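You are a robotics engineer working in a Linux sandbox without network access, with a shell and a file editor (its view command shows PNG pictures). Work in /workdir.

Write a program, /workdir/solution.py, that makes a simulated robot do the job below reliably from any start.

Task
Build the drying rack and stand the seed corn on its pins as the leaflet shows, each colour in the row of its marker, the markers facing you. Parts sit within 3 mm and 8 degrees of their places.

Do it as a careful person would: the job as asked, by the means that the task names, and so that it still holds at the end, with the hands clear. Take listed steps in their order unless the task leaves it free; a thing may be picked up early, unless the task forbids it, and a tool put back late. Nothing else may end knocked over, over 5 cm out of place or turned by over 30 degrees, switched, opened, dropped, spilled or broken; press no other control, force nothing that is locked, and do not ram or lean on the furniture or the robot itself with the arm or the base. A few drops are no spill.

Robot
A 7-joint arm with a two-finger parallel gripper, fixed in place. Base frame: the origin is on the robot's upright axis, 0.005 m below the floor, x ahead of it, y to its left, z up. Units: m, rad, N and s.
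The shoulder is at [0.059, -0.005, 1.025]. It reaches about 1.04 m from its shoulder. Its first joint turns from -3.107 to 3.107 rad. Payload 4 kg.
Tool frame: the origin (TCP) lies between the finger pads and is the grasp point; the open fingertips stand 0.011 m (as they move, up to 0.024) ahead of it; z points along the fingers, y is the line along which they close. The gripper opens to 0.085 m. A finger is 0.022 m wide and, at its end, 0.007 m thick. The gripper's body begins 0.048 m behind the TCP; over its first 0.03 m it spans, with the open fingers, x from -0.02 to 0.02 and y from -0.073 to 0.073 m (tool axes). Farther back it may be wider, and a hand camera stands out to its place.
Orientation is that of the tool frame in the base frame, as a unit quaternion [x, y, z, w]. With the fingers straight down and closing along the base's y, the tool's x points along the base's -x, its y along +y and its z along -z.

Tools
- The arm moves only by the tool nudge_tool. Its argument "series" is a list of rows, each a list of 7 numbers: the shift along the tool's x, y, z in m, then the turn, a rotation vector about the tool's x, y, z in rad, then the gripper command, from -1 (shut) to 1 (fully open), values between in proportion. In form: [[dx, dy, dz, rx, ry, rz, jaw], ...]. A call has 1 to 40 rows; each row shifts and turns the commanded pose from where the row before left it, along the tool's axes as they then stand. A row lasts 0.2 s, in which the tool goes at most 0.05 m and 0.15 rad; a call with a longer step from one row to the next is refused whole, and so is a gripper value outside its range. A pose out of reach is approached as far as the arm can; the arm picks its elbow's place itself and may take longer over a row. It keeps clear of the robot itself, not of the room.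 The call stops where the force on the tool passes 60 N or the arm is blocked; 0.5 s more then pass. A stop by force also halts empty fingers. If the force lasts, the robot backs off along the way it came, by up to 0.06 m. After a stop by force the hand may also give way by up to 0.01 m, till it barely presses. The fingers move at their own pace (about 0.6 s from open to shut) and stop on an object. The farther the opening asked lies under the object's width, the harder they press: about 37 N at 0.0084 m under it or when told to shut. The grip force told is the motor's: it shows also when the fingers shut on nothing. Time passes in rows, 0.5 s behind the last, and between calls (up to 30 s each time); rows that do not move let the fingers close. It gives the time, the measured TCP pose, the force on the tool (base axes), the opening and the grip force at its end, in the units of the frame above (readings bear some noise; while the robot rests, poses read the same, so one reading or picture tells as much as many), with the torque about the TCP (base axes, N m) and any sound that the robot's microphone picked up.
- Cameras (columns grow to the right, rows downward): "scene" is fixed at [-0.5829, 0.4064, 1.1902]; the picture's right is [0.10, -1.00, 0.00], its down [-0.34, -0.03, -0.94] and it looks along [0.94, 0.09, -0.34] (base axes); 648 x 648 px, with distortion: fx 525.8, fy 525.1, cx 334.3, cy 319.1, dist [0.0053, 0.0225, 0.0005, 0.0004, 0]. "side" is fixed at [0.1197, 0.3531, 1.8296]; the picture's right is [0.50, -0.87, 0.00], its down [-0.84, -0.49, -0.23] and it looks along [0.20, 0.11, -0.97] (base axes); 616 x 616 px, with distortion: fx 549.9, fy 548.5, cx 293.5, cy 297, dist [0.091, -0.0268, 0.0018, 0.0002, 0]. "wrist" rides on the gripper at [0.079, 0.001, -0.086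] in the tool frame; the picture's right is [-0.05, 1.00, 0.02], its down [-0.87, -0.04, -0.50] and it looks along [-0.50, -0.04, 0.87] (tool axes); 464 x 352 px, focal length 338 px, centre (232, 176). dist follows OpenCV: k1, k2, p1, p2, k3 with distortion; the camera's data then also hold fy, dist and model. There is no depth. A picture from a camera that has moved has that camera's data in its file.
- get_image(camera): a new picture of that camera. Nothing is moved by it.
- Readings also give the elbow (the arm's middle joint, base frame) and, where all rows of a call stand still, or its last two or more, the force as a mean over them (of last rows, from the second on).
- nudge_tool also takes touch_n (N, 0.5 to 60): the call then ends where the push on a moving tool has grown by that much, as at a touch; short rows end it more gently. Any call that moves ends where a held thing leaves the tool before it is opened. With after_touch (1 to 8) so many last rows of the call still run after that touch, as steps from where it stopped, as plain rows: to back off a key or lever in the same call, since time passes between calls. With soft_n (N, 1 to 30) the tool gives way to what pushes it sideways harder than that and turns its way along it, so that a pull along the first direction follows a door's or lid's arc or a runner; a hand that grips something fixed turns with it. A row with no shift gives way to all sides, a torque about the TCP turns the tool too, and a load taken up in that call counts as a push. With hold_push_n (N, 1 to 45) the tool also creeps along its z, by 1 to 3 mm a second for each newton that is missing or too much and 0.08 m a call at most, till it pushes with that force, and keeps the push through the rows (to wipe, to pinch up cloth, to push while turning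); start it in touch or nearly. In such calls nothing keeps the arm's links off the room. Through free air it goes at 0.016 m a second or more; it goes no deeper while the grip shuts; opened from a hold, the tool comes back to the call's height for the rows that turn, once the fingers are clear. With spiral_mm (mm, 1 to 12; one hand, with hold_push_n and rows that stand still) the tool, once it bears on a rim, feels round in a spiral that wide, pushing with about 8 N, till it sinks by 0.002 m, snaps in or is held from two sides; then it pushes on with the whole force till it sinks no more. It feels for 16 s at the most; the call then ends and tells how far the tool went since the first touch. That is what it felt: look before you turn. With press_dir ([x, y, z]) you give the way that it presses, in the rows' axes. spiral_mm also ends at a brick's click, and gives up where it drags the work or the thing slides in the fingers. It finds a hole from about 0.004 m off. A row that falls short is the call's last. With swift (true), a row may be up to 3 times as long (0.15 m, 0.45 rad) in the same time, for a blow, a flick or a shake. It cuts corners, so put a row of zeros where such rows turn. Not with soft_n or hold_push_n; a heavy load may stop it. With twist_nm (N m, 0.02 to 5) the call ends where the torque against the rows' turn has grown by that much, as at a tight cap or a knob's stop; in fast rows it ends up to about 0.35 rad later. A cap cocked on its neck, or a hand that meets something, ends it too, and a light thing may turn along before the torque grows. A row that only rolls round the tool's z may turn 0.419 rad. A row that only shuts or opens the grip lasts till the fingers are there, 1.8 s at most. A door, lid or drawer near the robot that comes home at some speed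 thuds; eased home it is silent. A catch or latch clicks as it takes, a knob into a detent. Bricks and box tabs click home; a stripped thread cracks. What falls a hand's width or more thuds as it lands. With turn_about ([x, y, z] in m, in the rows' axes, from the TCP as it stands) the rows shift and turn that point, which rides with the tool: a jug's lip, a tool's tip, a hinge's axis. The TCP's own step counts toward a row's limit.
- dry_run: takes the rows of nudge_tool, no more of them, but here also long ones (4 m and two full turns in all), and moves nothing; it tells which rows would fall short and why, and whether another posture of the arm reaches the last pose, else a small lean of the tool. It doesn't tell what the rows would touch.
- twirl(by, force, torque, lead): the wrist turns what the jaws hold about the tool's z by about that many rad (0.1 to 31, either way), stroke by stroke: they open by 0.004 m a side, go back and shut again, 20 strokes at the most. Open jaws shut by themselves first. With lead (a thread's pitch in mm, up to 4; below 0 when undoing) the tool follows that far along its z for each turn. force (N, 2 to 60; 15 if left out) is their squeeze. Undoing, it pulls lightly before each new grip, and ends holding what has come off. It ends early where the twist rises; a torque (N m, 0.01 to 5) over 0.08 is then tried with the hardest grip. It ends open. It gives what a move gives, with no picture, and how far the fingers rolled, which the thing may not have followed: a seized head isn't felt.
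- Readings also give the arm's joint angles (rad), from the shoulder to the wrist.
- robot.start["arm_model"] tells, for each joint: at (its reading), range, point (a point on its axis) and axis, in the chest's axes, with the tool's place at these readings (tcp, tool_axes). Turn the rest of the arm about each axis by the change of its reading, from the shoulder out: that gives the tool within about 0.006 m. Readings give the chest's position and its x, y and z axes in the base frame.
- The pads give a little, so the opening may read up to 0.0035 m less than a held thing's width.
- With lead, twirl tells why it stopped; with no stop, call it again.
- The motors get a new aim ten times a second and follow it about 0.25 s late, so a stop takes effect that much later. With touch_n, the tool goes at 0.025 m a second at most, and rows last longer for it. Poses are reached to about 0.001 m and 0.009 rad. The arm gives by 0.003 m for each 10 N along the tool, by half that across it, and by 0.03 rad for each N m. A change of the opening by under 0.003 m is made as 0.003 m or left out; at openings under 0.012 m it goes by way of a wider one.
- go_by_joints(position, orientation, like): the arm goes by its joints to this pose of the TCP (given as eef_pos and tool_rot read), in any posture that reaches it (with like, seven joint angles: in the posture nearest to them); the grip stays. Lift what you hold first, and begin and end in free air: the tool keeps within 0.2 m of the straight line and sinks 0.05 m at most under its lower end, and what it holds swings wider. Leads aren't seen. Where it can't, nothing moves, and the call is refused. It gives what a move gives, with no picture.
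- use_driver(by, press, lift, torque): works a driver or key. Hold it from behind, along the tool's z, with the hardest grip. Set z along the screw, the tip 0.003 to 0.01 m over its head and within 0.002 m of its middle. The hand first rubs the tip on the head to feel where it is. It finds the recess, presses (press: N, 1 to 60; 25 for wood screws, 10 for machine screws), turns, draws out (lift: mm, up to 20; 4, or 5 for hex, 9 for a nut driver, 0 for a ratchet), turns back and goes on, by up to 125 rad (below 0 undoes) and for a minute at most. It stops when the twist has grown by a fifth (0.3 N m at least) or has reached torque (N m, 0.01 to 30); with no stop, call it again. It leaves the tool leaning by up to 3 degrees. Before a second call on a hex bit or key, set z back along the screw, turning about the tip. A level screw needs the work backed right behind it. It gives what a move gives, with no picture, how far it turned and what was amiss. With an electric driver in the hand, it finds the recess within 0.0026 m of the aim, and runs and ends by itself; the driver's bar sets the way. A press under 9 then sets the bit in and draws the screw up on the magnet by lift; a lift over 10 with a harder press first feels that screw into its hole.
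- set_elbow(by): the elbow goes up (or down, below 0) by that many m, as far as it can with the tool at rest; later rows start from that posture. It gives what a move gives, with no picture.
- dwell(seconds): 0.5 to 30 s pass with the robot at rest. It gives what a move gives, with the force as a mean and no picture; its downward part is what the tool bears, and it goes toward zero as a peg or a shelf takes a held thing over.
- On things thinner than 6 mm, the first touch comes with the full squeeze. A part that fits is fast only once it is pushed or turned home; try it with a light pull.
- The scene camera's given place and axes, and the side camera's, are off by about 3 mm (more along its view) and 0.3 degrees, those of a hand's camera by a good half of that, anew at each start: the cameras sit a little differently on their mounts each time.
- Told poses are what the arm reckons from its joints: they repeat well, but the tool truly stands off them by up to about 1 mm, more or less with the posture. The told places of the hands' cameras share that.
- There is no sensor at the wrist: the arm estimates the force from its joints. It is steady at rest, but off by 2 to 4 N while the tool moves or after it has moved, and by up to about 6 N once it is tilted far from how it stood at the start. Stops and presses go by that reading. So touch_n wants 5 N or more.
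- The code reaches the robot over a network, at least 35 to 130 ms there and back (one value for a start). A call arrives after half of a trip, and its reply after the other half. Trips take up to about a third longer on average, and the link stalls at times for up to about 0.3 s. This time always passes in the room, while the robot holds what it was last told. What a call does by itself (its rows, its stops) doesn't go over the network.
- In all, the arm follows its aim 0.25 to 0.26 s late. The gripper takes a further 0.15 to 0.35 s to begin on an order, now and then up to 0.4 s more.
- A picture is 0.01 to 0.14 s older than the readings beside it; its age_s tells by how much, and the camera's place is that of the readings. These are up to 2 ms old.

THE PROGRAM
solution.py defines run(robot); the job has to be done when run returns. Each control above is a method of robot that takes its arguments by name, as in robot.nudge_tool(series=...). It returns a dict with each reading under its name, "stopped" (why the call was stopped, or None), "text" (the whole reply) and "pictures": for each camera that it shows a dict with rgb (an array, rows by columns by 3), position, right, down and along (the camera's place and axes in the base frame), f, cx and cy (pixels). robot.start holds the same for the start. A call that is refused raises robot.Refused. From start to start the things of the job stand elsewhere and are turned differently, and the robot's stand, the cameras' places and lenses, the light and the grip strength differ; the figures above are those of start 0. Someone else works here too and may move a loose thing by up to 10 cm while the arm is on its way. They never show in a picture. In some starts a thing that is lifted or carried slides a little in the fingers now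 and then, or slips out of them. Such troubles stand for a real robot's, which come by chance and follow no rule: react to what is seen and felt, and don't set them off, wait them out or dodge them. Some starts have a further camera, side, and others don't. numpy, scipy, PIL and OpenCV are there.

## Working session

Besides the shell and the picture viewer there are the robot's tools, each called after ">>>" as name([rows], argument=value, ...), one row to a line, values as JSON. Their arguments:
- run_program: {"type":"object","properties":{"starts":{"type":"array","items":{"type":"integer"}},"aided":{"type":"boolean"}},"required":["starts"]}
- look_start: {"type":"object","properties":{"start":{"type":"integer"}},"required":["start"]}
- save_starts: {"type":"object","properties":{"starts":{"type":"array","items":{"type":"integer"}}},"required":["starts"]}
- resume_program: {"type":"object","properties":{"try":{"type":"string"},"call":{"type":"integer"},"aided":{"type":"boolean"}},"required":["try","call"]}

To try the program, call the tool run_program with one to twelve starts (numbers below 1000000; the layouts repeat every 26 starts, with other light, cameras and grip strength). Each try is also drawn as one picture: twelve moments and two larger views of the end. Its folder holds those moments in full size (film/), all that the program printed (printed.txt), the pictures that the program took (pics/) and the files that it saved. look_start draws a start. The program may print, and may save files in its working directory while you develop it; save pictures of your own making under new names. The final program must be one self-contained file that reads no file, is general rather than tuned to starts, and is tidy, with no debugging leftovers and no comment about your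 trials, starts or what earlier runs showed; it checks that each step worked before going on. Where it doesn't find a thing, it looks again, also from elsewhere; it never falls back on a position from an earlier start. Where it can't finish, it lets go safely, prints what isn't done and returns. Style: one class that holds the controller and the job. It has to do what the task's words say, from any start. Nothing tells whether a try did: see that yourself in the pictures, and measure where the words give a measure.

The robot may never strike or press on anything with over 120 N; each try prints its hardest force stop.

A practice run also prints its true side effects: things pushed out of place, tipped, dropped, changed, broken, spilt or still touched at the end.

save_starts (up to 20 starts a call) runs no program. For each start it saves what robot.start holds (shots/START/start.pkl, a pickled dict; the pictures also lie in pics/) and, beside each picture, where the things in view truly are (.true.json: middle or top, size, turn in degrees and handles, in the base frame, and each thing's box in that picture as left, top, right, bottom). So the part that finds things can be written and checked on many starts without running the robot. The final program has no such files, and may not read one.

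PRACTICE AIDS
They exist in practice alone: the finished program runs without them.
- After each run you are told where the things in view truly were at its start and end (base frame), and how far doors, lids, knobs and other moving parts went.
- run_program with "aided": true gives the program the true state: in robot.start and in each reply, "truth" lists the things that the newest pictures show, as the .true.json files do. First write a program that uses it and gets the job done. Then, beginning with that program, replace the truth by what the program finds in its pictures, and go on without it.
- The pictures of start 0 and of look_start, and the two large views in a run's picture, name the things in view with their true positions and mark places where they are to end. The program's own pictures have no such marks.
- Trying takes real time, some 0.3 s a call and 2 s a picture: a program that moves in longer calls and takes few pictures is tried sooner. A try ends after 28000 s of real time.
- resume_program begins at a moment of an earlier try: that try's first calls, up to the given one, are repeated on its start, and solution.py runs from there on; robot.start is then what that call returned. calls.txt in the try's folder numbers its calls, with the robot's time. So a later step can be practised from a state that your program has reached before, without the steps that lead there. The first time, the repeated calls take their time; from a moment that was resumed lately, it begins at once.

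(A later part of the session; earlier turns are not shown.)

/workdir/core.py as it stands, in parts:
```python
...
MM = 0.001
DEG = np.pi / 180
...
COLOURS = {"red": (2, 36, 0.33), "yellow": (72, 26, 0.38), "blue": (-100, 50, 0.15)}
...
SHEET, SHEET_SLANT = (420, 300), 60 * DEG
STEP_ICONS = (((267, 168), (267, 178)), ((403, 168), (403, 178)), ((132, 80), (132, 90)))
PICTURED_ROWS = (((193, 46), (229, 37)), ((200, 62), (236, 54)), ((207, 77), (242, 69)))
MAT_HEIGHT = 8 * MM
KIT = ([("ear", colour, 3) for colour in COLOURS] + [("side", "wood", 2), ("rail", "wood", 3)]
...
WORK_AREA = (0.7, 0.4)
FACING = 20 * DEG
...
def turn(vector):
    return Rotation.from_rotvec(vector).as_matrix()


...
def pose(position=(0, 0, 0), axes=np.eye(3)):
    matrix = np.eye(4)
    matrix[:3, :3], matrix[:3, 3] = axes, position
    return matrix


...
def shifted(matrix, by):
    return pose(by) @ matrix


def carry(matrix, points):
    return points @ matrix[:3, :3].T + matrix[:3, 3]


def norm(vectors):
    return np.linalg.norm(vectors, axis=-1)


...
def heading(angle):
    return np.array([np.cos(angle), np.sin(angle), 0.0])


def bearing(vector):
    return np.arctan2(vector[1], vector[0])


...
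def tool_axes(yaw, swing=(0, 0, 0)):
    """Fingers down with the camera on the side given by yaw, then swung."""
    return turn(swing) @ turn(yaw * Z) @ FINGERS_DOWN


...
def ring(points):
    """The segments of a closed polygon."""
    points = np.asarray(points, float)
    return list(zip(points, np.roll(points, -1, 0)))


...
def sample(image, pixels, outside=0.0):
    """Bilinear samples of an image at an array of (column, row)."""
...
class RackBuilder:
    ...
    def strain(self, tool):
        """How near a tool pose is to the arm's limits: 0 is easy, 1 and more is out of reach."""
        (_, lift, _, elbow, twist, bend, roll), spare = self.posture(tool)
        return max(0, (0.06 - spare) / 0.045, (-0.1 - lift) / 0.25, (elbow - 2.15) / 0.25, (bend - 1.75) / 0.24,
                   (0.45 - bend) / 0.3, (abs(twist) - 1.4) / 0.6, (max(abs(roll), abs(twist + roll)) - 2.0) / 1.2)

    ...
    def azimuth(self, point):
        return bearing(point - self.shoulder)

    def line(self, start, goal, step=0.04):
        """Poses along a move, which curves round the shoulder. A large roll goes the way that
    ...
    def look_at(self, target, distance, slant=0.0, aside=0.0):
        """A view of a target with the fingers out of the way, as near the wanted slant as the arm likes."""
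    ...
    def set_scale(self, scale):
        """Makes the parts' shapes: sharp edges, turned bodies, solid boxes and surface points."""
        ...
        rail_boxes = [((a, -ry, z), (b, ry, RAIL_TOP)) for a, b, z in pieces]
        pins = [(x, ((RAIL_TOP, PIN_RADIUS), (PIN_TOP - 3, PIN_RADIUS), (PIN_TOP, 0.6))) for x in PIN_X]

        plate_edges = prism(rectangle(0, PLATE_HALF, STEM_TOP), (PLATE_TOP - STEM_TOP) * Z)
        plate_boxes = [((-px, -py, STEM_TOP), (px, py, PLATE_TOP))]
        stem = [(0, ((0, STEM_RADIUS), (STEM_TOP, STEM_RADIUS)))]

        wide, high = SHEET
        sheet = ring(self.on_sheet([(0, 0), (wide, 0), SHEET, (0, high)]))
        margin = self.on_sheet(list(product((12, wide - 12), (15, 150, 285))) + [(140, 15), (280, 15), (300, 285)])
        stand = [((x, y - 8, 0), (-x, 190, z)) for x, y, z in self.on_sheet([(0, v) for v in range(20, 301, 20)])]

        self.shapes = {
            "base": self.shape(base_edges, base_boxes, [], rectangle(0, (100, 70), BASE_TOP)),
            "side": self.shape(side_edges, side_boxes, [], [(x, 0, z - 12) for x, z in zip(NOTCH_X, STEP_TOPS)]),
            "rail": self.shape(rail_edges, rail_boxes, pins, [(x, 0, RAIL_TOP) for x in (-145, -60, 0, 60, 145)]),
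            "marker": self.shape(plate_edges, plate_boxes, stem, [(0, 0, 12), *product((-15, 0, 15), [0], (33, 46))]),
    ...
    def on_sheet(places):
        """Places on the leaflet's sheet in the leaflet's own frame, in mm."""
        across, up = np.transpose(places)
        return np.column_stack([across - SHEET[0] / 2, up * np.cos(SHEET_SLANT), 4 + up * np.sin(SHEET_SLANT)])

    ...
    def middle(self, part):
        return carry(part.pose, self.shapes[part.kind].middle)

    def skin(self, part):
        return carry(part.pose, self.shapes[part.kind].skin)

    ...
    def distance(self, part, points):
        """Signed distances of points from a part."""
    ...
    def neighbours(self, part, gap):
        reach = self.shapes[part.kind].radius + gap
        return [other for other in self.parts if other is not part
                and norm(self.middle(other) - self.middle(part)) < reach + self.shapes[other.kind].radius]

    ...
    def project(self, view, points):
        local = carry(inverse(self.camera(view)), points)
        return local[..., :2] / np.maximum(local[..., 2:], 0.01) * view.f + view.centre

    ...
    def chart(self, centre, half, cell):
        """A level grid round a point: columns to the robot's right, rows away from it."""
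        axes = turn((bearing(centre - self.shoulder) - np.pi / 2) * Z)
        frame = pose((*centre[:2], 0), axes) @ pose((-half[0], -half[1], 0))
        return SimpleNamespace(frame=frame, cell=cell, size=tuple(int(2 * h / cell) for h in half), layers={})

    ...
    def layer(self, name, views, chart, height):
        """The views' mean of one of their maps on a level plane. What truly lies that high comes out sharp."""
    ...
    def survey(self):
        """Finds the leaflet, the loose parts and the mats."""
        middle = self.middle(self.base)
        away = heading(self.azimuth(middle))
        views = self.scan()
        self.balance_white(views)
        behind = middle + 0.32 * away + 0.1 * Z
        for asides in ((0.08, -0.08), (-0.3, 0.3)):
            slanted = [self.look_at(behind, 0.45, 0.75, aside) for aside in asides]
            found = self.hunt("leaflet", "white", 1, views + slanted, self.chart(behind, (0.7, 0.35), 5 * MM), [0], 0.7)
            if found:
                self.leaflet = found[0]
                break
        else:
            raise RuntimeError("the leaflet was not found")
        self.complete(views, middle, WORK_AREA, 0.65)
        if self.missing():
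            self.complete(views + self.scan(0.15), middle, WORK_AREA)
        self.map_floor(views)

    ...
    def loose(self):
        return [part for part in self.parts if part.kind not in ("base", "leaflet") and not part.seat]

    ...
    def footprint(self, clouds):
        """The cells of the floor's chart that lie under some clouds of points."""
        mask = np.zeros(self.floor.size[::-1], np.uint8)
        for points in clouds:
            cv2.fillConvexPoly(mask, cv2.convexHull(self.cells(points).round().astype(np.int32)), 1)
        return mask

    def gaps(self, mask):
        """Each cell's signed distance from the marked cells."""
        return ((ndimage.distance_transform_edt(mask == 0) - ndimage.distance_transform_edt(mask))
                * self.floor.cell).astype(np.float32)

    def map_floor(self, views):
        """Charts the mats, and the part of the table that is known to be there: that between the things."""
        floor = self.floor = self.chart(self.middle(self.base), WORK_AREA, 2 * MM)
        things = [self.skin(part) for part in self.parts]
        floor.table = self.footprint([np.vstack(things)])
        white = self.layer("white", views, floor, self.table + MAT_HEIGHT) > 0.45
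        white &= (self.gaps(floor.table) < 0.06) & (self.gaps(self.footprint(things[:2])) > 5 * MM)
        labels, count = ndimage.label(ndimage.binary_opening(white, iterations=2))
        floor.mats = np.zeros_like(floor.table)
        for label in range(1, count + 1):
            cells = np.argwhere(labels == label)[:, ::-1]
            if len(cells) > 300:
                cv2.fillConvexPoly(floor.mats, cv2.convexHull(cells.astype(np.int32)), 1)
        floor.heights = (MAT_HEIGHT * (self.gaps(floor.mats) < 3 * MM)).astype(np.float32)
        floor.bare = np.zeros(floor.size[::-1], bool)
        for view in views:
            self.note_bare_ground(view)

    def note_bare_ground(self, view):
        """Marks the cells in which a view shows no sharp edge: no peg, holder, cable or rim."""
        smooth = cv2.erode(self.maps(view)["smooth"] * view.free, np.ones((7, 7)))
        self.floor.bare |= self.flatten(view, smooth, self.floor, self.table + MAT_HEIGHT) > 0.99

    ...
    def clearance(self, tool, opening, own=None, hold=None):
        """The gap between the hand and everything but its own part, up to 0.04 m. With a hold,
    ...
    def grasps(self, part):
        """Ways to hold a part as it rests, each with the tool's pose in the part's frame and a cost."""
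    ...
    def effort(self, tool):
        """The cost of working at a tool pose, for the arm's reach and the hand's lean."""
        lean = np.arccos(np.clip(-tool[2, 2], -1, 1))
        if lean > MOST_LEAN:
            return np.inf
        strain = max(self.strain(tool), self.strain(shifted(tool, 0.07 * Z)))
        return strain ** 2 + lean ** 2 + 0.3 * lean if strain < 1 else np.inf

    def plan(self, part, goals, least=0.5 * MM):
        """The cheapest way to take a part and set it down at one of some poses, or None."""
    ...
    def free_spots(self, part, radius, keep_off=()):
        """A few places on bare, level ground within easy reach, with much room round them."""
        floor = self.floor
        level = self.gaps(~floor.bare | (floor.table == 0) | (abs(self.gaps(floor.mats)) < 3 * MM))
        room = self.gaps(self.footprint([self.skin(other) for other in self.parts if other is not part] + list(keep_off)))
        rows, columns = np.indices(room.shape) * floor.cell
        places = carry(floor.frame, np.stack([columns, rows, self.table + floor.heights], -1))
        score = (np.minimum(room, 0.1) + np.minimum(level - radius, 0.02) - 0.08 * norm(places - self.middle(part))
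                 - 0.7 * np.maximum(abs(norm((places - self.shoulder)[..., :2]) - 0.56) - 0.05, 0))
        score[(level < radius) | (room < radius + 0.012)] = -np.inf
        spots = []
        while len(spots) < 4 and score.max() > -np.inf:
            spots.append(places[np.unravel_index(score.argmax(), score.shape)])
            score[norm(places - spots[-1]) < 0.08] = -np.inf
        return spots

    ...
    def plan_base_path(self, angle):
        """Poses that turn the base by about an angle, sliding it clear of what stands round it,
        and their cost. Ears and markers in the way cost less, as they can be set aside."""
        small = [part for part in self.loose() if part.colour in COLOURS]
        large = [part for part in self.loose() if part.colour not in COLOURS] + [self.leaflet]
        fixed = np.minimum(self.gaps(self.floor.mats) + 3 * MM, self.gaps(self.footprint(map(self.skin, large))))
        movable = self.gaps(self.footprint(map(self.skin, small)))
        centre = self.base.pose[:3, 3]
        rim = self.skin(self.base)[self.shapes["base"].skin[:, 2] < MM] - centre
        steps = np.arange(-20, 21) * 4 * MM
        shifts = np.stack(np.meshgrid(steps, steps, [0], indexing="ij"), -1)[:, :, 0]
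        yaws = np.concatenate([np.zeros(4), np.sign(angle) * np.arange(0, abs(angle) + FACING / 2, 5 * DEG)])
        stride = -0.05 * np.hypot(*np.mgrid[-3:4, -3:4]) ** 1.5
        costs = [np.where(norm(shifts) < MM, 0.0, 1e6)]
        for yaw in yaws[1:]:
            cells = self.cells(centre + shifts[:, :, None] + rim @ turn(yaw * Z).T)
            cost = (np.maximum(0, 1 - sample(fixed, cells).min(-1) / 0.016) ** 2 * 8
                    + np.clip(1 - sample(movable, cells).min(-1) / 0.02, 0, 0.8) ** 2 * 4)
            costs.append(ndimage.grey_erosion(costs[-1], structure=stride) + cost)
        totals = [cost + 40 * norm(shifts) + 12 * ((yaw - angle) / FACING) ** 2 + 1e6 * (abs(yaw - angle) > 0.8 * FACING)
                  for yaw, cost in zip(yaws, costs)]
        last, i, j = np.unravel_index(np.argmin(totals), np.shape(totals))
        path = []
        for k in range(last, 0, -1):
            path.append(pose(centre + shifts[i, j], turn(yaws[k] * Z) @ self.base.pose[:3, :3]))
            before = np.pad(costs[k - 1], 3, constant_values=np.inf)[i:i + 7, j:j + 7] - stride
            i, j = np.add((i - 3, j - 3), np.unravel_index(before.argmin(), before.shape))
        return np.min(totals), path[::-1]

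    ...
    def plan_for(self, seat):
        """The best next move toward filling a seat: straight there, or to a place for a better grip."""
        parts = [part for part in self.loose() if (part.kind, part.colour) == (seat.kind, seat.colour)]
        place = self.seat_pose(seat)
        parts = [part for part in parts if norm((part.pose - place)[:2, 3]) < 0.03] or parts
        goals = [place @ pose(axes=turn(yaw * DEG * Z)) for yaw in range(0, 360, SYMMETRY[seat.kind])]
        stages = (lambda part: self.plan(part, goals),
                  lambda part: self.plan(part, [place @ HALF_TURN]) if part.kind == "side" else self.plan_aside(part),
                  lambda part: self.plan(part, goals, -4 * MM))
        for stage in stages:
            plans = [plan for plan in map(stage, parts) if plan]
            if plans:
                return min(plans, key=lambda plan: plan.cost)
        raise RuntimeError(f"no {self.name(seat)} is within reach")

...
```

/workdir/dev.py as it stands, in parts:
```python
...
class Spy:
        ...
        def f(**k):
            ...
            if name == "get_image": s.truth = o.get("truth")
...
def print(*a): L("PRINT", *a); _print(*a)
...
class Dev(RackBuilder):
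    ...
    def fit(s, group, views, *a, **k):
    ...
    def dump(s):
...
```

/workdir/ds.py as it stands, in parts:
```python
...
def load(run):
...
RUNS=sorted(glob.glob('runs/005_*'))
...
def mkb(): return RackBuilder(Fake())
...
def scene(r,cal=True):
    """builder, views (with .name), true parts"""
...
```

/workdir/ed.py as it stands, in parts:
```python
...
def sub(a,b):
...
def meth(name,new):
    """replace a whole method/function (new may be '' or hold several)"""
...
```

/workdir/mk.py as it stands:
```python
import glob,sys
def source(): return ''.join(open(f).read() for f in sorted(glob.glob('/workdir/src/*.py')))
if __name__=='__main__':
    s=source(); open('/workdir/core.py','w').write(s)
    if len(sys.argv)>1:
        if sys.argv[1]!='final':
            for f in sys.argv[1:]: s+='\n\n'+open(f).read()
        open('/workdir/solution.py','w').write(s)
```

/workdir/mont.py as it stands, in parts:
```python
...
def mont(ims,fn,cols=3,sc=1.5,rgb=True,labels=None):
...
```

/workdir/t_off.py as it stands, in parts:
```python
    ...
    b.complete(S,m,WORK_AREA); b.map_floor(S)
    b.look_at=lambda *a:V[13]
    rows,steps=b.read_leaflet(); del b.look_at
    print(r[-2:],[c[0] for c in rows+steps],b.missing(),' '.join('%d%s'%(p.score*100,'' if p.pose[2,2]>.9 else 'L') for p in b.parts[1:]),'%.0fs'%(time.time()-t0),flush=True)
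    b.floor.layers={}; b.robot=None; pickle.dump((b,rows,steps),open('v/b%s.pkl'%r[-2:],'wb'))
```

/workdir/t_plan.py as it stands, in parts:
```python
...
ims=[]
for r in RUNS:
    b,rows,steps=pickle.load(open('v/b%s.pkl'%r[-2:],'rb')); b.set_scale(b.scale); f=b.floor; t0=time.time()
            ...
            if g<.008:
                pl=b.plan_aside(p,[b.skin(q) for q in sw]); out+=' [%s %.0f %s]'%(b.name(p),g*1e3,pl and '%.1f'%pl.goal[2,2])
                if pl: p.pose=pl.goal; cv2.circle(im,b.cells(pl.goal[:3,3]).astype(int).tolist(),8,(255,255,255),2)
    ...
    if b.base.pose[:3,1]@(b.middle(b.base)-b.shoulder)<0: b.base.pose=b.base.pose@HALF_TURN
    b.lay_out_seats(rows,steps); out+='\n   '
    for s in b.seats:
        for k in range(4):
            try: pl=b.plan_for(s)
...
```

View /workdir/v/a.png

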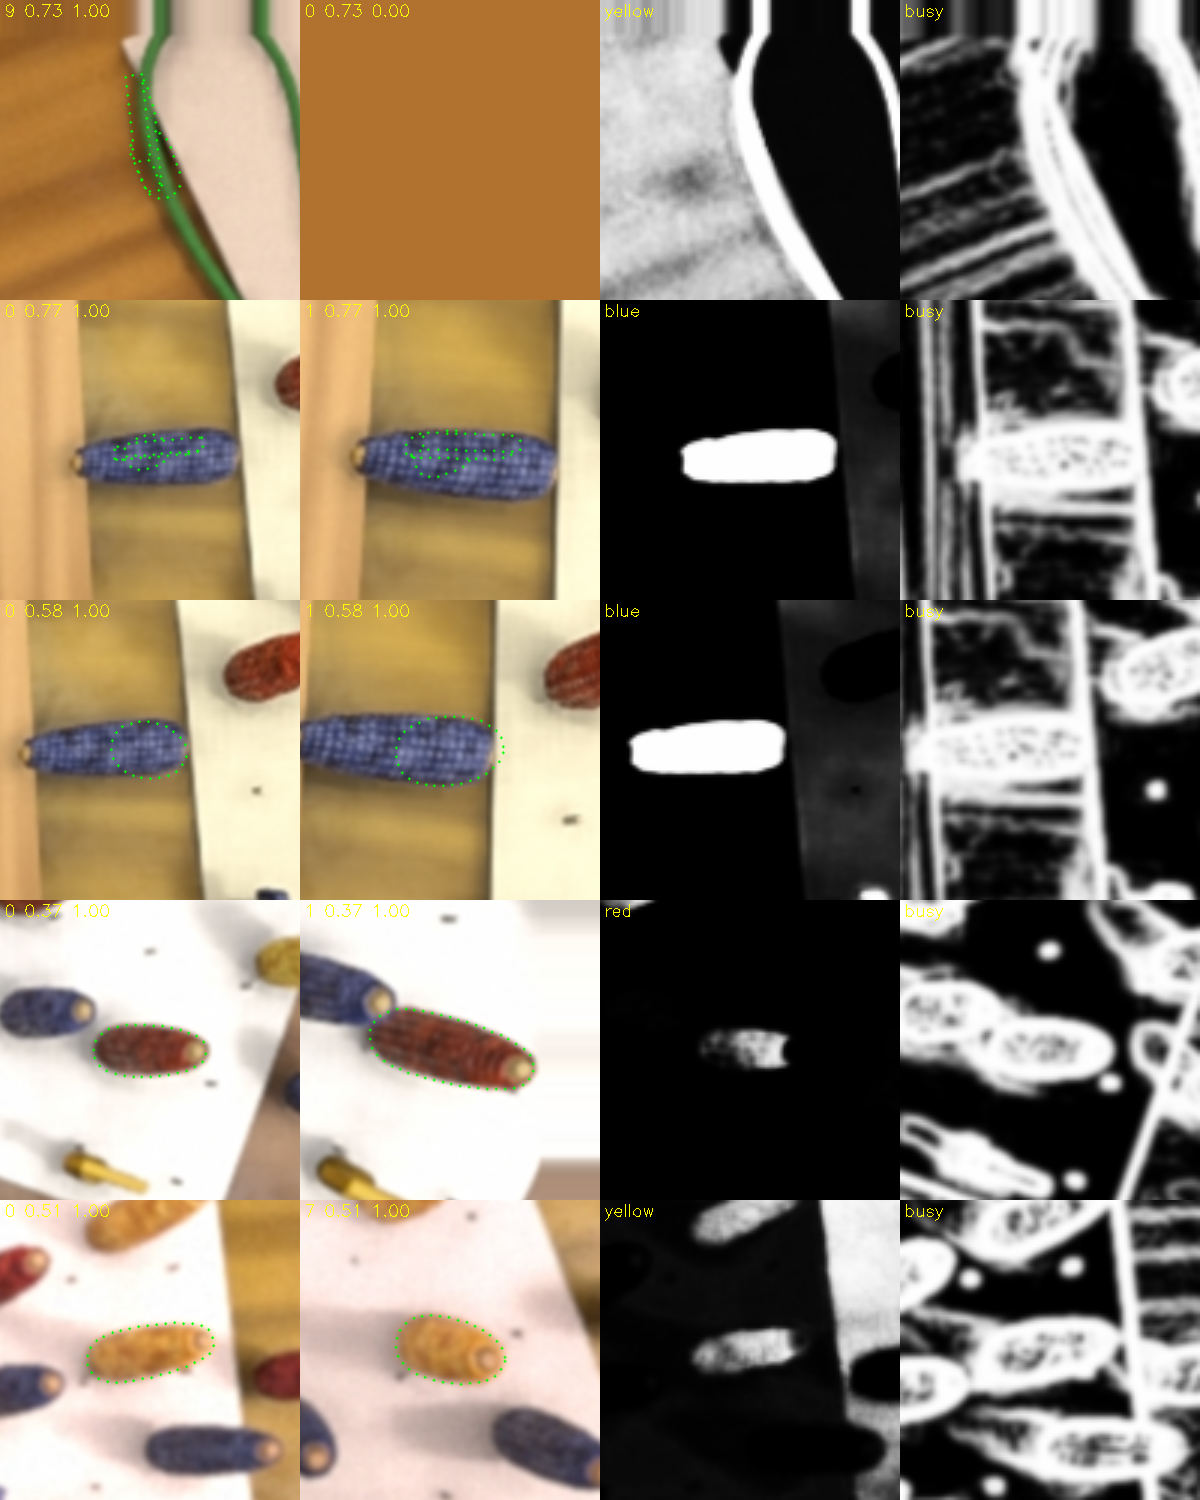

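```bash
cd /workdir; export OMP_NUM_THREADS=1; python3 - <<'E'
from ed import *
meth('read_leaflet','''
    def read_colours(self, strokes, view):
        """Which of three strokes on the leaflet is which colour, and by how much that reading leads."""
        tints = []
        for start, end in strokes:
            places = np.linspace(start, end, 20)[:, None] + np.linspace((-3, 0), (3, 0), 7)
            pixels = self.project(view, carry(self.leaflet.pose, self.on_sheet(places.reshape(-1, 2)) * MM))
            if sample(view.free, pixels).mean() < 0.9:
                return None, 0.0
            tints.append(-np.diff(np.log(sample(view.rgb, pixels) + 8).mean(0)))
        scores = {order: sum(tint @ heading(COLOURS[colour][0] * DEG)[:2] for tint, colour in zip(tints, order))
                  for order in permutations(COLOURS)}
        best, second = sorted(scores, key=scores.get, reverse=True)[:2]
        return best, scores[best] - scores[second]

    def read_leaflet(self):
        """The colours of the rows from front to back, and the order in which their ears go on."""
        centre = carry(self.leaflet.pose, self.on_sheet([(SHEET[0] * 0.6, SHEET[1] * 0.35)])[0] * MM)
        readings = []
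        for aside in (0, -0.05, 0.05, -0.02):
            view = self.look_at(centre, 0.38, 0.75, aside)
            self.fit([self.leaflet], [view], 2, 0.3)
            (rows, lead), (steps, other_lead) = (self.read_colours(s, view) for s in (PICTURED_ROWS, STEP_ICONS))
            if rows and steps and (min(lead, other_lead) > 0.1 or (rows, steps) in readings):
                return rows, steps
            readings.append((rows, steps))
        raise RuntimeError("the leaflet's colours could not be read")
''')
s=open('t_off.py').read()
s=s.replace('''    b.look_at=lambda *a:V[13]
    rows,steps=b.read_leaflet(); del b.look_at
''','''    (rows,l1),(steps,l2)=(b.read_colours(s,V[13]) for s in (PICTURED_ROWS,STEP_ICONS)); print('%.2f %.2f'%(l1,l2),end=' ')
''').replace("[c[0] for c in rows+steps]","''.join(c[0] for c in rows+steps)")
open('t_off.py','w').write(s)
E
python3 mk.py dev.py
python3 t_off.py 0 > o0 & python3 t_off.py 1 > o1; wait; cat o0 o1
cat > t.py <<'E'
from ds import *
b=mkb()
for lean in (40,50):
  for r in (.45,.55,.65,.75):
    o=''
    for d in range(0,181,20):
        s=[]
        for flip in (0,np.pi):
            t=pose((b.shoulder[0]+r,b.shoulder[1],.78),turn(d*DEG*Z)@turn(-lean*DEG*Y)@tool_axes(flip)); s.append(max(b.strain(t),b.strain(shifted(t,.07*Z))))
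        o+=' %3d:%.1f/%.1f'%(d,*s)
    print(lean,r,o)
E
python3 t.py
```

```text
0.15 0.32 26 byrryb [] 93 89 87 84 91 86L 81L 85 78 77 84 82 87 86 86 88 84 84 45s
0.40 0.37 28 rybbyr [] 94 91 88 86 91 90 89 88L 83 79 85 83 87 87 87 90 88 86 42s
0.39 0.28 30 rybbyr [] 89 83 79 79 92 89 88 83 82 81 82 79 87 86 86 86 86 86 42s
0.34 0.15 32 rybbyr [] 92 88 87 80 91 90 88 84 81 79 74 73 83 82 80 78 78 76 39s
0.34 0.23 34 rybbyr [] 94 88 86 86L 90 86L 84 83 82 81 79 78 85 85 85 88 83 81 45s
0.29 0.12 36 rybbyr [] 89 76 76 74 91 89 85 79 78 76 74 73 82 81 77 79 79 82 37s
0.14 0.08 27 rybryb [] 93 85 84 82 88 87 62 84 66 66 72 70 81 80 79 75 78 74 48s
0.09 0.02 29 byrryb [] 80 89 89 88 84 76 65 83 83 82 81 78 85 85 85 85 84 84 45s
0.41 0.28 31 rybbyr [] 92 87 87 83 90 78 68 84 83 80 79 78 84 84 83 82 80 80 41s
0.11 0.29 33 byrryb [] 93 86 84 82 91 90 85 86 81 81 79 79 85 85 84 78L 87 85 44s
0.30 0.22 35 rybbyr [] 93 84 80 79 91 72 67 88L 86L 84 81 79 85 84 84 80L 85 85 44s
0.37 0.27 38 rybbyr [] 93 90 88 87 90 89 89 89 83 81 84 83 86 85 85 87 85 88 37s
40 0.45    0:2.9/3.6  20:2.0/2.0  40:0.9/0.9  60:0.6/0.0  80:0.5/0.0 100:0.5/0.0 120:0.5/0.0 140:0.6/0.0 160:0.8/0.0 180:1.0/0.2
40 0.55    0:2.9/3.6  20:1.7/1.7  40:0.5/0.4  60:0.3/0.0  80:0.3/0.0 100:0.3/0.0 120:0.4/0.0 140:1.0/1.0 160:2.4/2.4 180:2.5/2.5
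40 0.65    0:2.9/3.6  20:1.0/1.0  40:0.1/0.3  60:0.0/0.1  80:0.1/0.0 100:0.9/0.9 120:2.1/2.1 140:3.1/3.1 160:3.7/3.7 180:3.9/3.9
40 0.75    0:2.9/3.6  20:0.5/0.7  40:0.0/0.4  60:0.0/0.2  80:1.5/1.5 100:3.0/3.0 120:4.3/4.3 140:5.3/5.3 160:5.9/5.9 180:6.1/6.1
50 0.45    0:2.9/3.6  20:1.9/1.9  40:1.0/0.9  60:0.7/0.0  80:0.6/0.0 100:0.5/0.0 120:0.6/0.0 140:0.6/0.4 160:1.0/1.0 180:1.3/1.3
50 0.55    0:2.9/3.6  20:1.9/1.9  40:0.8/0.8  60:0.5/0.0  80:0.4/0.0 100:0.3/0.0 120:0.6/0.6 140:2.5/2.5 160:2.9/2.9 180:3.0/3.0
50 0.65    0:2.9/3.6  20:1.7/1.7  40:0.5/0.5  60:0.2/0.1  80:0.1/0.0 100:1.2/1.2 120:2.7/2.7 140:3.8/3.8 160:4.5/4.5 180:4.7/4.7
50 0.75    0:2.9/3.6  20:1.1/1.1  40:0.1/0.4  60:0.0/0.2  80:1.6/1.6 100:3.4/3.4 120:4.9/4.9 140:6.0/6.0 160:6.7/6.7 180:7.0/7.0
```

```bash
cd /workdir; export OMP_NUM_THREADS=1; cat > t.py <<'E'
from ds import *
b,rows,steps=pickle.load(open('v/b26.pkl','rb'))
for p in b.loose():
    if p.pose[2,2]<.5:
        print(p.pose[:3,2], b.middle(p))
        for g in b.grasps(p)[:14]:
            t=p.pose@g.hold; print('  ',(g.hold[:3,3]*1e3).round(),round(np.arccos(-g.hold[2,2])/DEG),round(np.arccos(-t[2,2])/DEG),'%.1f %.3f'%(b.effort(t),b.clearance(t,.037,p)))
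ims=[]
for k in (0,1,3,7,2,10):
    _,V,P=scene(RUNS[k],False); b,_,_=pickle.load(open('v/b%s.pkl'%RUNS[k][-2:],'rb'))
    g=np.mgrid[200:-20:-.7,-10:430:.7]; pl=np.c_[g[1].ravel(),g[0].ravel()]
    im=sample(V[13].rgb,b.project(V[13],carry(b.leaflet.pose,b.on_sheet(pl)*MM))).reshape(*g[0].shape,3).astype('u1').copy()
    for s in PICTURED_ROWS+STEP_ICONS: cv2.line(im,*[(int((x+10)/.7),int((200-y)/.7)) for x,y in s],(0,255,0))
    ims.append(im)
mont(ims,'v/a.png',3,1)
E
python3 t.py
```

```text
[-0.91  0.42 -0.02] [0.48 0.49 0.76]
   [ 0.  9. 53.] 40 51 1.1 0.010
   [ 0. 11. 51.] 50 41 0.7 0.011
   [ 0. 12. 49.] 60 31 0.5 0.014
   [ 0. 14. 46.] 75 16 0.2 0.021
   [ 0. 14. 42.] 90 1 0.0 0.018
   [ 0. 14. 39.] 105 14 0.2 -0.000
   [ 0.  9. 53.] 40 51 1.1 -0.020
   [ 0. 11. 51.] 50 41 0.7 0.002
   [ 0. 12. 49.] 60 31 0.5 0.014
   [ 0. 14. 46.] 75 16 0.2 0.021
   [ 0. 14. 42.] 90 1 0.0 0.018
   [ 0. 14. 39.] 105 14 0.2 -0.000
   [ 0.  9. 64.] 40 51 1.1 0.010
   [ 0. 11. 62.] 50 41 0.7 0.011
[-0.17 -0.98 -0.09] [0.69 0.26 0.76]
   [ 0. 10. 53.] 40 55 1.3 0.010
   [ 0. 12. 51.] 50 45 0.9 0.010
   [ 0. 13. 49.] 60 35 0.6 0.010
   [ 0. 14. 46.] 75 20 0.2 0.014
   [ 0. 14. 42.] 90 5 0.1 0.021
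   [ 0. 14. 39.] 105 10 inf 0.018
   [ 0. 10. 53.] 40 55 1.2 -0.057
   [ 0. 12. 51.] 50 45 0.9 0.010
   [ 0. 13. 49.] 60 35 0.6 0.010
   [ 0. 14. 46.] 75 20 0.2 0.014
   [ 0. 14. 42.] 90 5 0.1 0.021
   [ 0. 14. 39.] 105 10 inf 0.018
   [ 0. 11. 63.] 40 55 1.3 0.010
   [ 0. 13. 62.] 50 45 0.9 0.010
```

View /workdir/v/a.png

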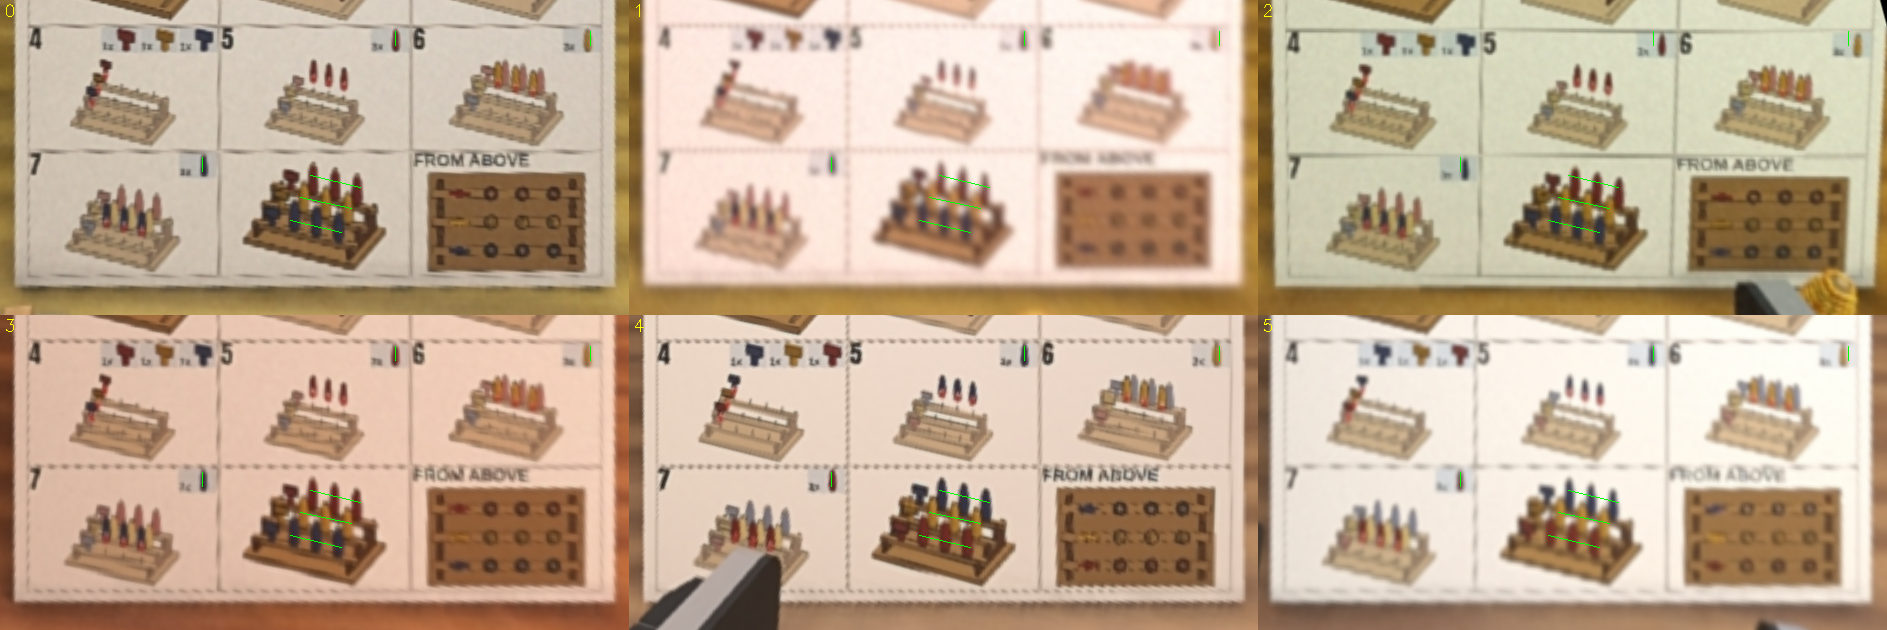

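```bash
cd /workdir; export OMP_NUM_THREADS=1; python3 - <<'E'
from ed import *
meth('read_colours','''
    def read_colours(self, groups, view):
        """Which of three groups of ears on the leaflet is which colour, and by how much that reading leads."""
        shifts, patch = np.array(list(product(range(-6, 7, 2), (-3, 0, 3)))), list(product((-1, 1), range(-4, 5, 2)))
        places = np.array(groups)[:, :, None] + patch + shifts[:, None, None, None]
        pixels = self.project(view, carry(self.leaflet.pose, self.on_sheet(places.reshape(-1, 2)) * MM))
        if sample(view.free, pixels).min() < 0.9:
            return None, 0.0
        tints = -np.diff(np.log(sample(view.rgb, pixels) + 8)).reshape(len(shifts), 3, -1, 2).mean(2)
        tints -= tints.mean(1, keepdims=True)
        scores = {order: (tints * [heading(COLOURS[colour][0] * DEG)[:2] for colour in order]).sum((1, 2)).max()
                  for order in permutations(COLOURS)}
        best, second = sorted(scores, key=scores.get, reverse=True)[:2]
        return best, scores[best] - scores[second]
''')
sub('''STEP_ICONS = (((267, 168), (267, 178)), ((403, 168), (403, 178)), ((132, 80), (132, 90)))
PICTURED_ROWS = (((193, 46), (229, 37)), ((200, 62), (236, 54)), ((207, 77), (242, 69)))
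''','''PLAN_VIEW = ((289, 12), (400, 12), (400, 80), (289, 80))
STEP_ICONS = ([(266, 172)], [(401, 172)], [(132, 85)])
PICTURED_ROWS = ([(195, 46), (211, 42), (227, 38)], [(202, 62), (218, 58), (234, 54)], [(209, 76), (224, 73), (240, 69)])
''')
sub("sheet = ring(self.on_sheet([(0, 0), (wide, 0), SHEET, (0, high)]))","sheet = ring(self.on_sheet([(0, 0), (wide, 0), SHEET, (0, high)])) + ring(self.on_sheet(PLAN_VIEW))")
E
python3 mk.py dev.py; cat > t.py <<'E'
from ds import *
for k in range(12):
    _,V,P=scene(RUNS[k],False); b,_,_=pickle.load(open('v/b%s.pkl'%RUNS[k][-2:],'rb')); b.set_scale(b.scale)
    print('%.2f'%b.fit([b.leaflet],[V[13]],3,.7),[(r and ''.join(c[0] for c in r),round(float(l),2)) for r,l in (b.read_colours(s,V[13]) for s in (PICTURED_ROWS,STEP_ICONS))])
b,rows,steps=pickle.load(open('v/b26.pkl','rb'))
p=[p for p in b.loose() if p.pose[2,2]<.5][1]
b.parts=[q for q in b.parts if q.kind not in('rail','side')]
for s in b.free_spots(p,.017):
    pl=b.plan(p,[pose(s, turn(yaw * Z)) for yaw in np.arange(0, 360, 30) * DEG]); print(s,pl and pl.cost)
E
python3 t.py
```

```text
0.95 [('byr', 0.75), ('ryb', 0.51)]
0.93 [('byr', 0.12), ('ryb', 0.11)]
0.95 [('ryb', 0.76), ('byr', 0.58)]
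0.94 [('byr', 0.79), ('ryb', 0.49)]
0.95 [('ryb', 0.8), ('byr', 0.48)]
0.95 [('ryb', 0.88), ('byr', 0.47)]
0.94 [('ryb', 0.71), ('byr', 0.24)]
0.94 [('byr', 0.62), ('ryb', 0.47)]
0.95 [('ryb', 0.67), ('byr', 0.35)]
0.95 [('ryb', 0.69), ('byr', 0.36)]
0.94 [('ryb', 0.62), ('byr', 0.23)]
0.95 [('ryb', 0.67), ('byr', 0.44)]
[0.6  0.21 0.74] 1.9180674655589902
[0.43 0.44 0.74] 2.0100461776376175
[0.52 0.37 0.75] 2.3390247374515813
[0.38 0.38 0.74] 2.0100461776376175
```

```bash
cd /workdir; export OMP_NUM_THREADS=1; sed -i 's/b.lay_out_seats(rows,steps)/b.lay_out_seats(steps[::-1],steps)/' t_plan.py; python3 t_plan.py
```

```text
26 turn -76 cost 5 mat 11
    s2.8 s1.3 r0.2 r0.7 r0.2 m0.1 m0.4 m0.0 e0.0 e0.0 e0.0 e0.0 e1.9 e0.0L> e0.0L> e0.0L> e0.0L> e0.0 e0.2 e0.2 15s
27
    s0.5 s0.1 r0.0 r0.7 r0.0 m1.2 m0.0 m0.0 e0.0 e0.0 e0.0 e0.0 e0.2 e0.2 e0.0 e0.2 e0.5 14s
28 turn 64 cost 0 mat 13
    s0.7 s0.3 r0.2 r1.4 r0.0 m0.2 m0.0 m0.0 e0.0 e0.0 FAIL e0.0 e0.2 e0.4 e0.0 e0.5 e0.9 14s
29
    s1.1 s1.0 r0.8 r2.0 r0.0 m0.2 m0.0 m0.8 e0.0 e0.0 e0.3 e0.0 e0.2 e0.2 e0.0 e0.3 e0.2 15s
30 turn -81 cost 1 mat 12
    s0.4 s0.1 r0.9 r2.4 r0.0 m0.4 m0.0 m0.8 e0.0 e0.0 e0.0 e0.0 e0.4 e0.2 e0.0 e0.4 e0.2 18s
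31 turn -83 cost 1 mat 13
    s1.3 s2.0 r0.3 r0.7 r0.1 m0.0 m0.0 m0.0 e0.0 e0.2 e0.5 e0.0 e0.4 e0.3 e0.0 e0.5 e0.2 18s
32 turn -85 cost 2 mat 12
    s0.7 s0.2 r0.1 r1.6 r0.0 m0.2 m0.0 m0.0 e0.0 e0.0 e0.5 e0.1 e0.4 e0.9 e0.0 e0.4 e0.5 16s
33 turn -78 cost 3 mat 12
    s1.1 s0.2 r0.2 r2.2 r0.0 m1.6L> m1.3L> m1.3L> m1.3L> m0.0 m0.0 e0.0 e0.0 e0.0 e0.0 e0.2 e0.2 e0.0 e0.2 e0.5 18s
34
    s1.1 s0.3 r0.8 r2.4 r0.0 m0.2 m0.0 m0.0 e0.0 e0.1 e0.2 e0.0 e0.2 e2.2 e0.0 e0.2 e2.5 12s
35 turn -87 cost 15 mat 19 [blue ear -8 1.0]
    s0.9 s0.2 r0.0 r0.0 r0.0 m0.0 m0.4 m1.1L> m1.1L> m1.1L> m1.1L> e0.0 e0.0 FAIL e0.0 e0.2 e0.2 e0.0 e0.2 e0.2 17s
36
    s1.2 s1.8 r0.0 r0.2 r1.6 m0.1 m0.8 m0.0 e0.1 e0.1 e0.2 e0.0 e0.4 e0.2 e0.0 e0.4 e0.4 16s
38 turn -64 cost 1 mat 12
    s1.3 s0.6 r0.0 r0.2 r0.9 m0.1 m1.0 m0.1 e0.0 e0.2 e0.3 e0.0 e0.4 e0.2 e0.0 e0.4 e0.2 19s
```

View /workdir/v/a.png

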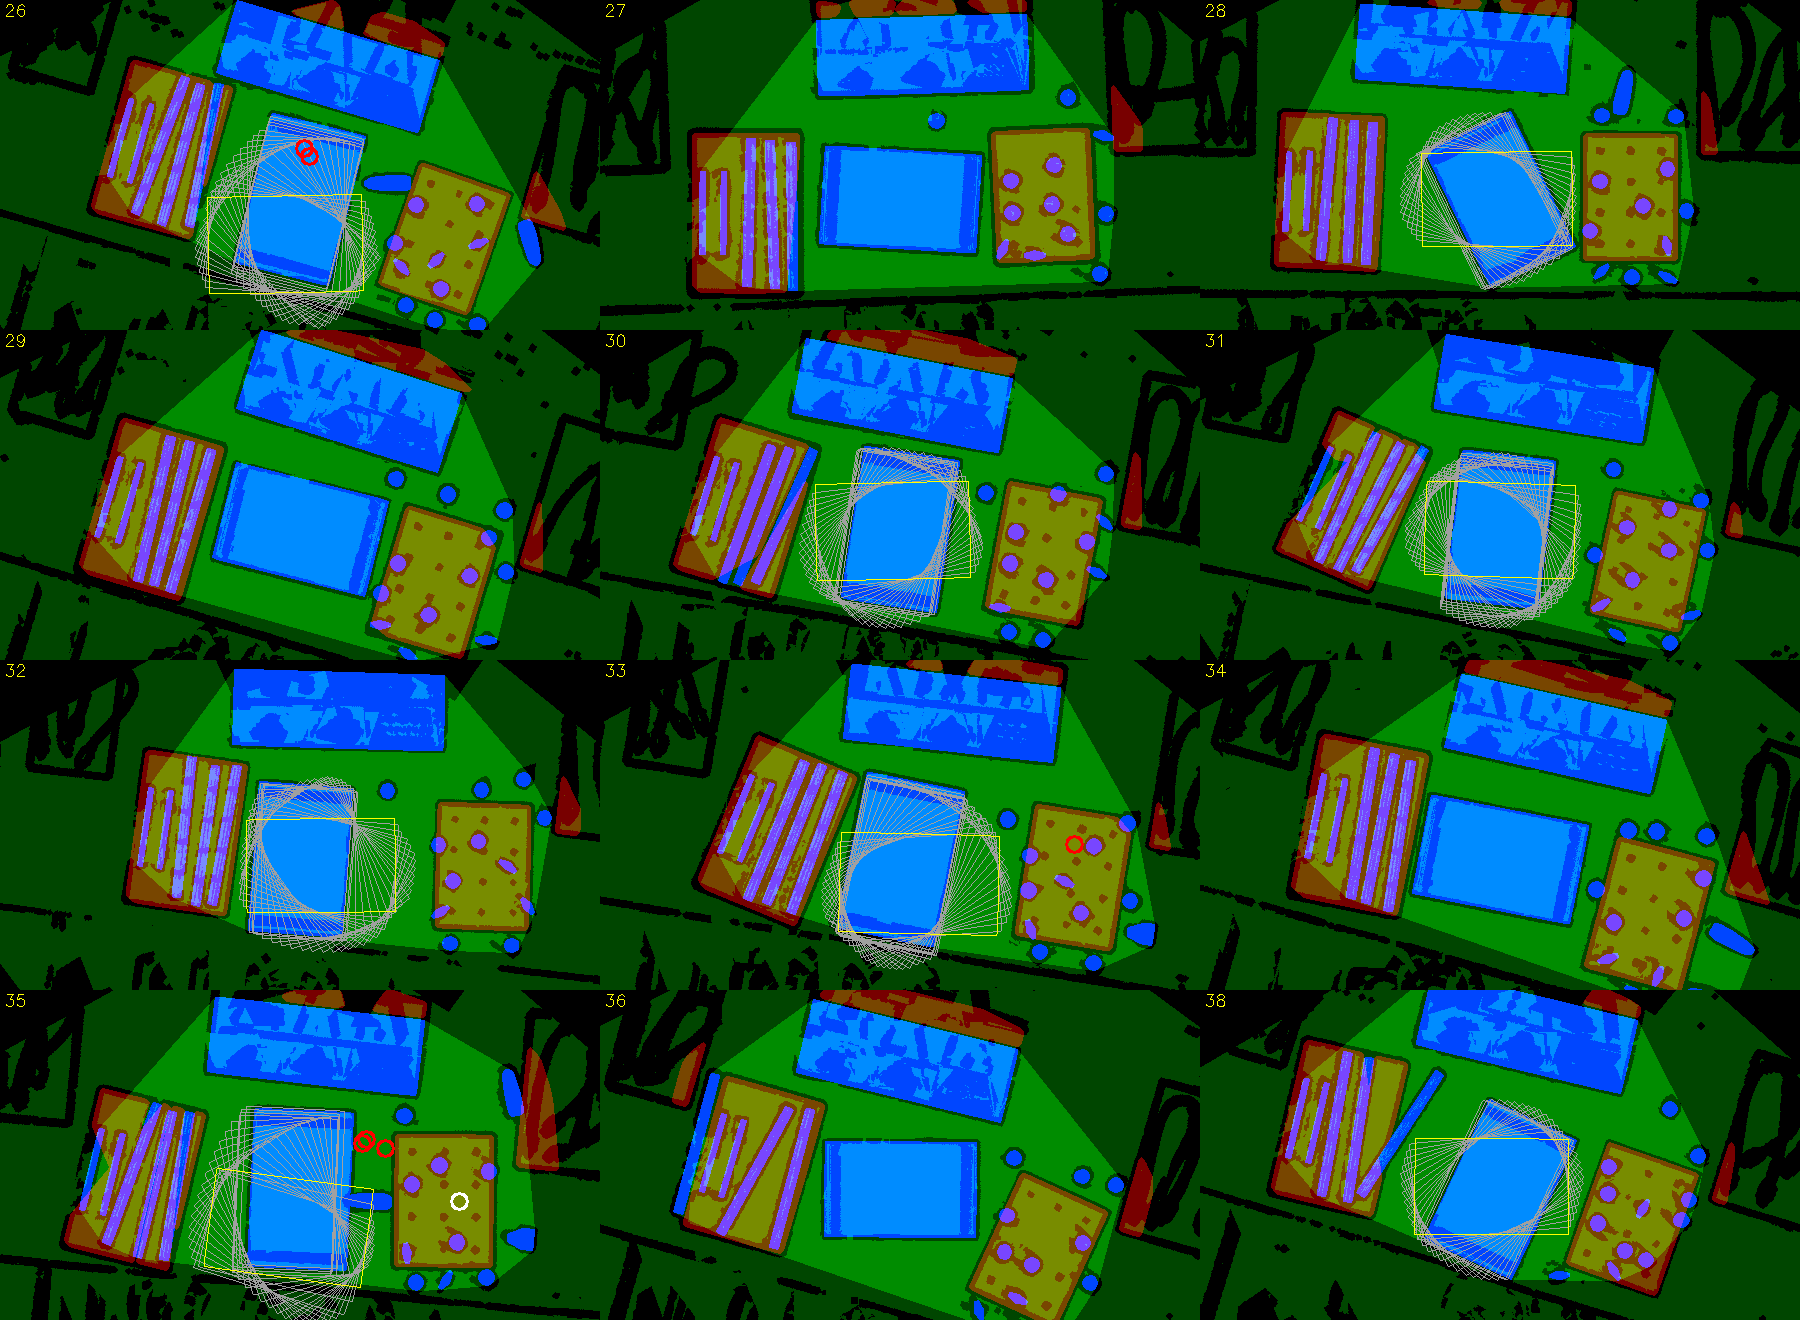

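```bash
cd /workdir; export OMP_NUM_THREADS=1; python3 - <<'E'
from ed import *
meth('map_floor','''
    def map_floor(self, views):
        """Charts the mats, and the part of the table that is known to be there: that between the things."""
        floor = self.floor = self.chart(self.middle(self.base), WORK_AREA, 2 * MM)
        rows, columns = np.indices(floor.size[::-1]) * floor.cell
        floor.places = carry(floor.frame, np.stack([columns, rows, np.full_like(rows, self.table)], -1))
        things = [self.skin(part) for part in self.parts]
        outside = self.gaps(self.footprint([np.vstack(things)]))
        white = self.layer("white", views, floor, self.table + MAT_HEIGHT) > 0.45
        white &= (outside < 0.09) & (self.gaps(self.footprint(map(self.skin, (self.base, self.leaflet)))) > 5 * MM)
        white = ndimage.binary_opening(white, iterations=2)
        bridges = self.gaps(self.footprint(self.skin(part) for part in self.parts if part.kind == "rail")) < 0.01
        labels, count = ndimage.label(white | bridges)
        patches = [patch for patch in (white & (labels == n + 1) for n in range(count)) if patch.sum() > 300]
        floor.mats = self.footprint(floor.places[patch] for patch in patches)
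        floor.table = self.footprint([np.vstack(things + [floor.places[p] for p in patches if outside[p].mean() < 0.01])])
        floor.heights = (MAT_HEIGHT * (self.gaps(floor.mats) < 3 * MM)).astype(np.float32)
        floor.places[..., 2] += floor.heights
        floor.bare = np.zeros(floor.size[::-1], bool)
        for view in views:
            self.note_bare_ground(view)
''')
sub('''        rows, columns = np.indices(room.shape) * floor.cell
        places = carry(floor.frame, np.stack([columns, rows, self.table + floor.heights], -1))
''','')
sub('''        floor = self.floor
        level =''','''        floor, places = self.floor, self.floor.places
        level =''')
sub("score = (np.minimum(room, 0.1) + np.minimum(level - radius, 0.02) - 0.08 * norm(places - self.middle(part))\n                 - 0.7 *","score = (np.minimum(room, 0.12) + np.minimum(level - radius, 0.02) - 0.04 * norm(places - self.middle(part))\n                 - 0.5 *")
sub("while len(spots) < 4","while len(spots) < 6")
meth('plan_aside','''
    def plan_upright(self, part, spots):
        plans = (self.plan(part, [pose(spot, turn(yaw * Z)) for yaw in np.arange(0, 360, 30) * DEG]) for spot in spots)
        return next(filter(None, plans), None)

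    def plan_aside(self, part, keep_off=()):
        """A way to set a part down in the open: upright, or else lying so that it can be stood up next."""
        shape, before = self.shapes[part.kind], part.pose
        stands = self.free_spots(part, norm(shape.skin[shape.skin[:, 2] < 5 * MM]).max() + 5 * MM, keep_off)
        plan = self.plan_upright(part, stands)
        if plan or before[2, 2] > 0.9:
            return plan
        lying, plans = shifted(before, -np.append(self.middle(part)[:2], self.skin(part)[:, 2].min())), []
        for spot, yaw in product(self.free_spots(part, shape.radius, keep_off)[:4], (-1.5, -1.0, 1.0, 1.5)):
            yaw += self.azimuth(spot) + np.pi - bearing(before[:3, 2])
            plan = self.plan(part, [pose(spot, turn(yaw * Z)) @ lying])
            if plan:
                part.pose = plan.goal
                then = self.plan_upright(part, [spot] + stands)
                part.pose = before
                plan.cost += 3 + (then.cost if then else 20)
                plans.append(plan)
        return min(plans, key=lambda plan: plan.cost, default=None)

    def plan_room(self, part):
        """A way to set aside an ear or marker that stands too close to a part."""
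        near = [(self.distance(part, self.skin(other)).min(), other) for other in self.neighbours(part, 0.05)
                if other.colour in COLOURS and not other.seat]
        plans = (self.plan_aside(other) for gap, other in sorted(near, key=lambda pair: pair[0]) if gap < 0.05)
        return next(filter(None, plans), None)
''')
sub('''                  lambda part: self.plan(part, goals, -4 * MM))''','''                  self.plan_room,
                  lambda part: self.plan(part, goals, -4 * MM))''')
sub('''        centre = self.base.pose[:3, 3]
''','''        beyond, centre = self.gaps(self.floor.table), self.base.pose[:3, 3]
''')
sub('''        costs = [np.where(norm(shifts) < MM, 0.0, 1e6)]
''','''        costs, totals = [np.where(norm(shifts) < MM, 0.0, 1e6)], [np.full(shifts.shape[:2], np.inf)]
''')
sub('''            cost = (np.maximum(0, 1 - sample(fixed, cells).min(-1) / 0.016) ** 2 * 8
                    + np.clip(1 - sample(movable, cells).min(-1) / 0.02, 0, 0.8) ** 2 * 4)
            costs.append(ndimage.grey_erosion(costs[-1], structure=stride) + cost)
        totals = [cost + 40 * norm(shifts) + 12 * ((yaw - angle) / FACING) ** 2 + 1e6 * (abs(yaw - angle) > 0.8 * FACING)
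                  for yaw, cost in zip(yaws, costs)]
''','''            overhang = np.maximum(sample(beyond, cells).max(-1), 0)
            cost = (8 * np.maximum(0, 1 - sample(fixed, cells).min(-1) / 0.016) ** 2 + (overhang / 0.06) ** 4
                    + 4 * np.clip(1 - sample(movable, cells).min(-1) / 0.02, 0, 0.65) ** 2)
            costs.append(ndimage.grey_erosion(costs[-1], structure=stride) + cost)
            totals.append(costs[-1] + 40 * norm(shifts) + 1000 * overhang + 12 * ((yaw - angle) / FACING) ** 2
                          + 1e6 * (abs(yaw - angle) > 0.8 * FACING))
''')
s=open('t_plan.py').read()
s=s.replace("    for s in b.seats:\n","    f.bare|=b.gaps(b.footprint(b.skin(p) for p in b.parts if p.kind=='rail'))<.012\n    for s in b.seats:\n").replace("for r in RUNS:","for r in [RUNS[i] for i in (0,2,7,9)]:")
open('t_plan.py','w').write(s)
E
python3 mk.py dev.py; cat > t.py <<'E'
from ds import *
for k in (0,2,7,9):
    _,V,P=scene(RUNS[k],False); fn='v/b%s.pkl'%RUNS[k][-2:]; b,r,s=pickle.load(open(fn,'rb')); b.map_floor(V[:13]); b.floor.layers={}; pickle.dump((b,r,s),open(fn,'wb'))
E
python3 t.py; python3 t_plan.py
```

```text
26 turn -76 cost 8 mat 11 [yellow ear -7 1.0]
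    s3.2 s1.5> s0.5 r0.7 r0.9 r1.3 m0.1 m0.4 m0.0 e0.0 e0.0 e0.0 e0.0 e0.4 e1.9 e0.0 e0.4 e0.2 16s
28 turn 64 cost 0 mat 13
    s0.7 s0.3 r0.2 r1.4 r0.0 m0.2 m0.0 m0.0 e0.0 e0.0 e0.4> FAIL e0.0 e0.2 e0.0 e0.0 e0.5 e0.9 17s
33 turn -78 cost 4 mat 12
    s1.1 s0.2 r0.2 r2.2 r0.0 m7.6L> m3.3> m0.0 m0.0 m0.0 e0.0 e0.0 e0.0 e0.0 e0.2 e0.2 e0.0 e0.2 e0.5 15s
35 turn -87 cost 17 mat 12 [blue ear -9 1.0]
    s0.9 s0.2 r0.0 r0.0 r0.0 m0.0 m0.4 m7.5L> m3.3> m0.0 e0.0 e0.0 FAIL e0.0 e0.2 e0.2 e0.0 e0.2 e0.2 11s
```

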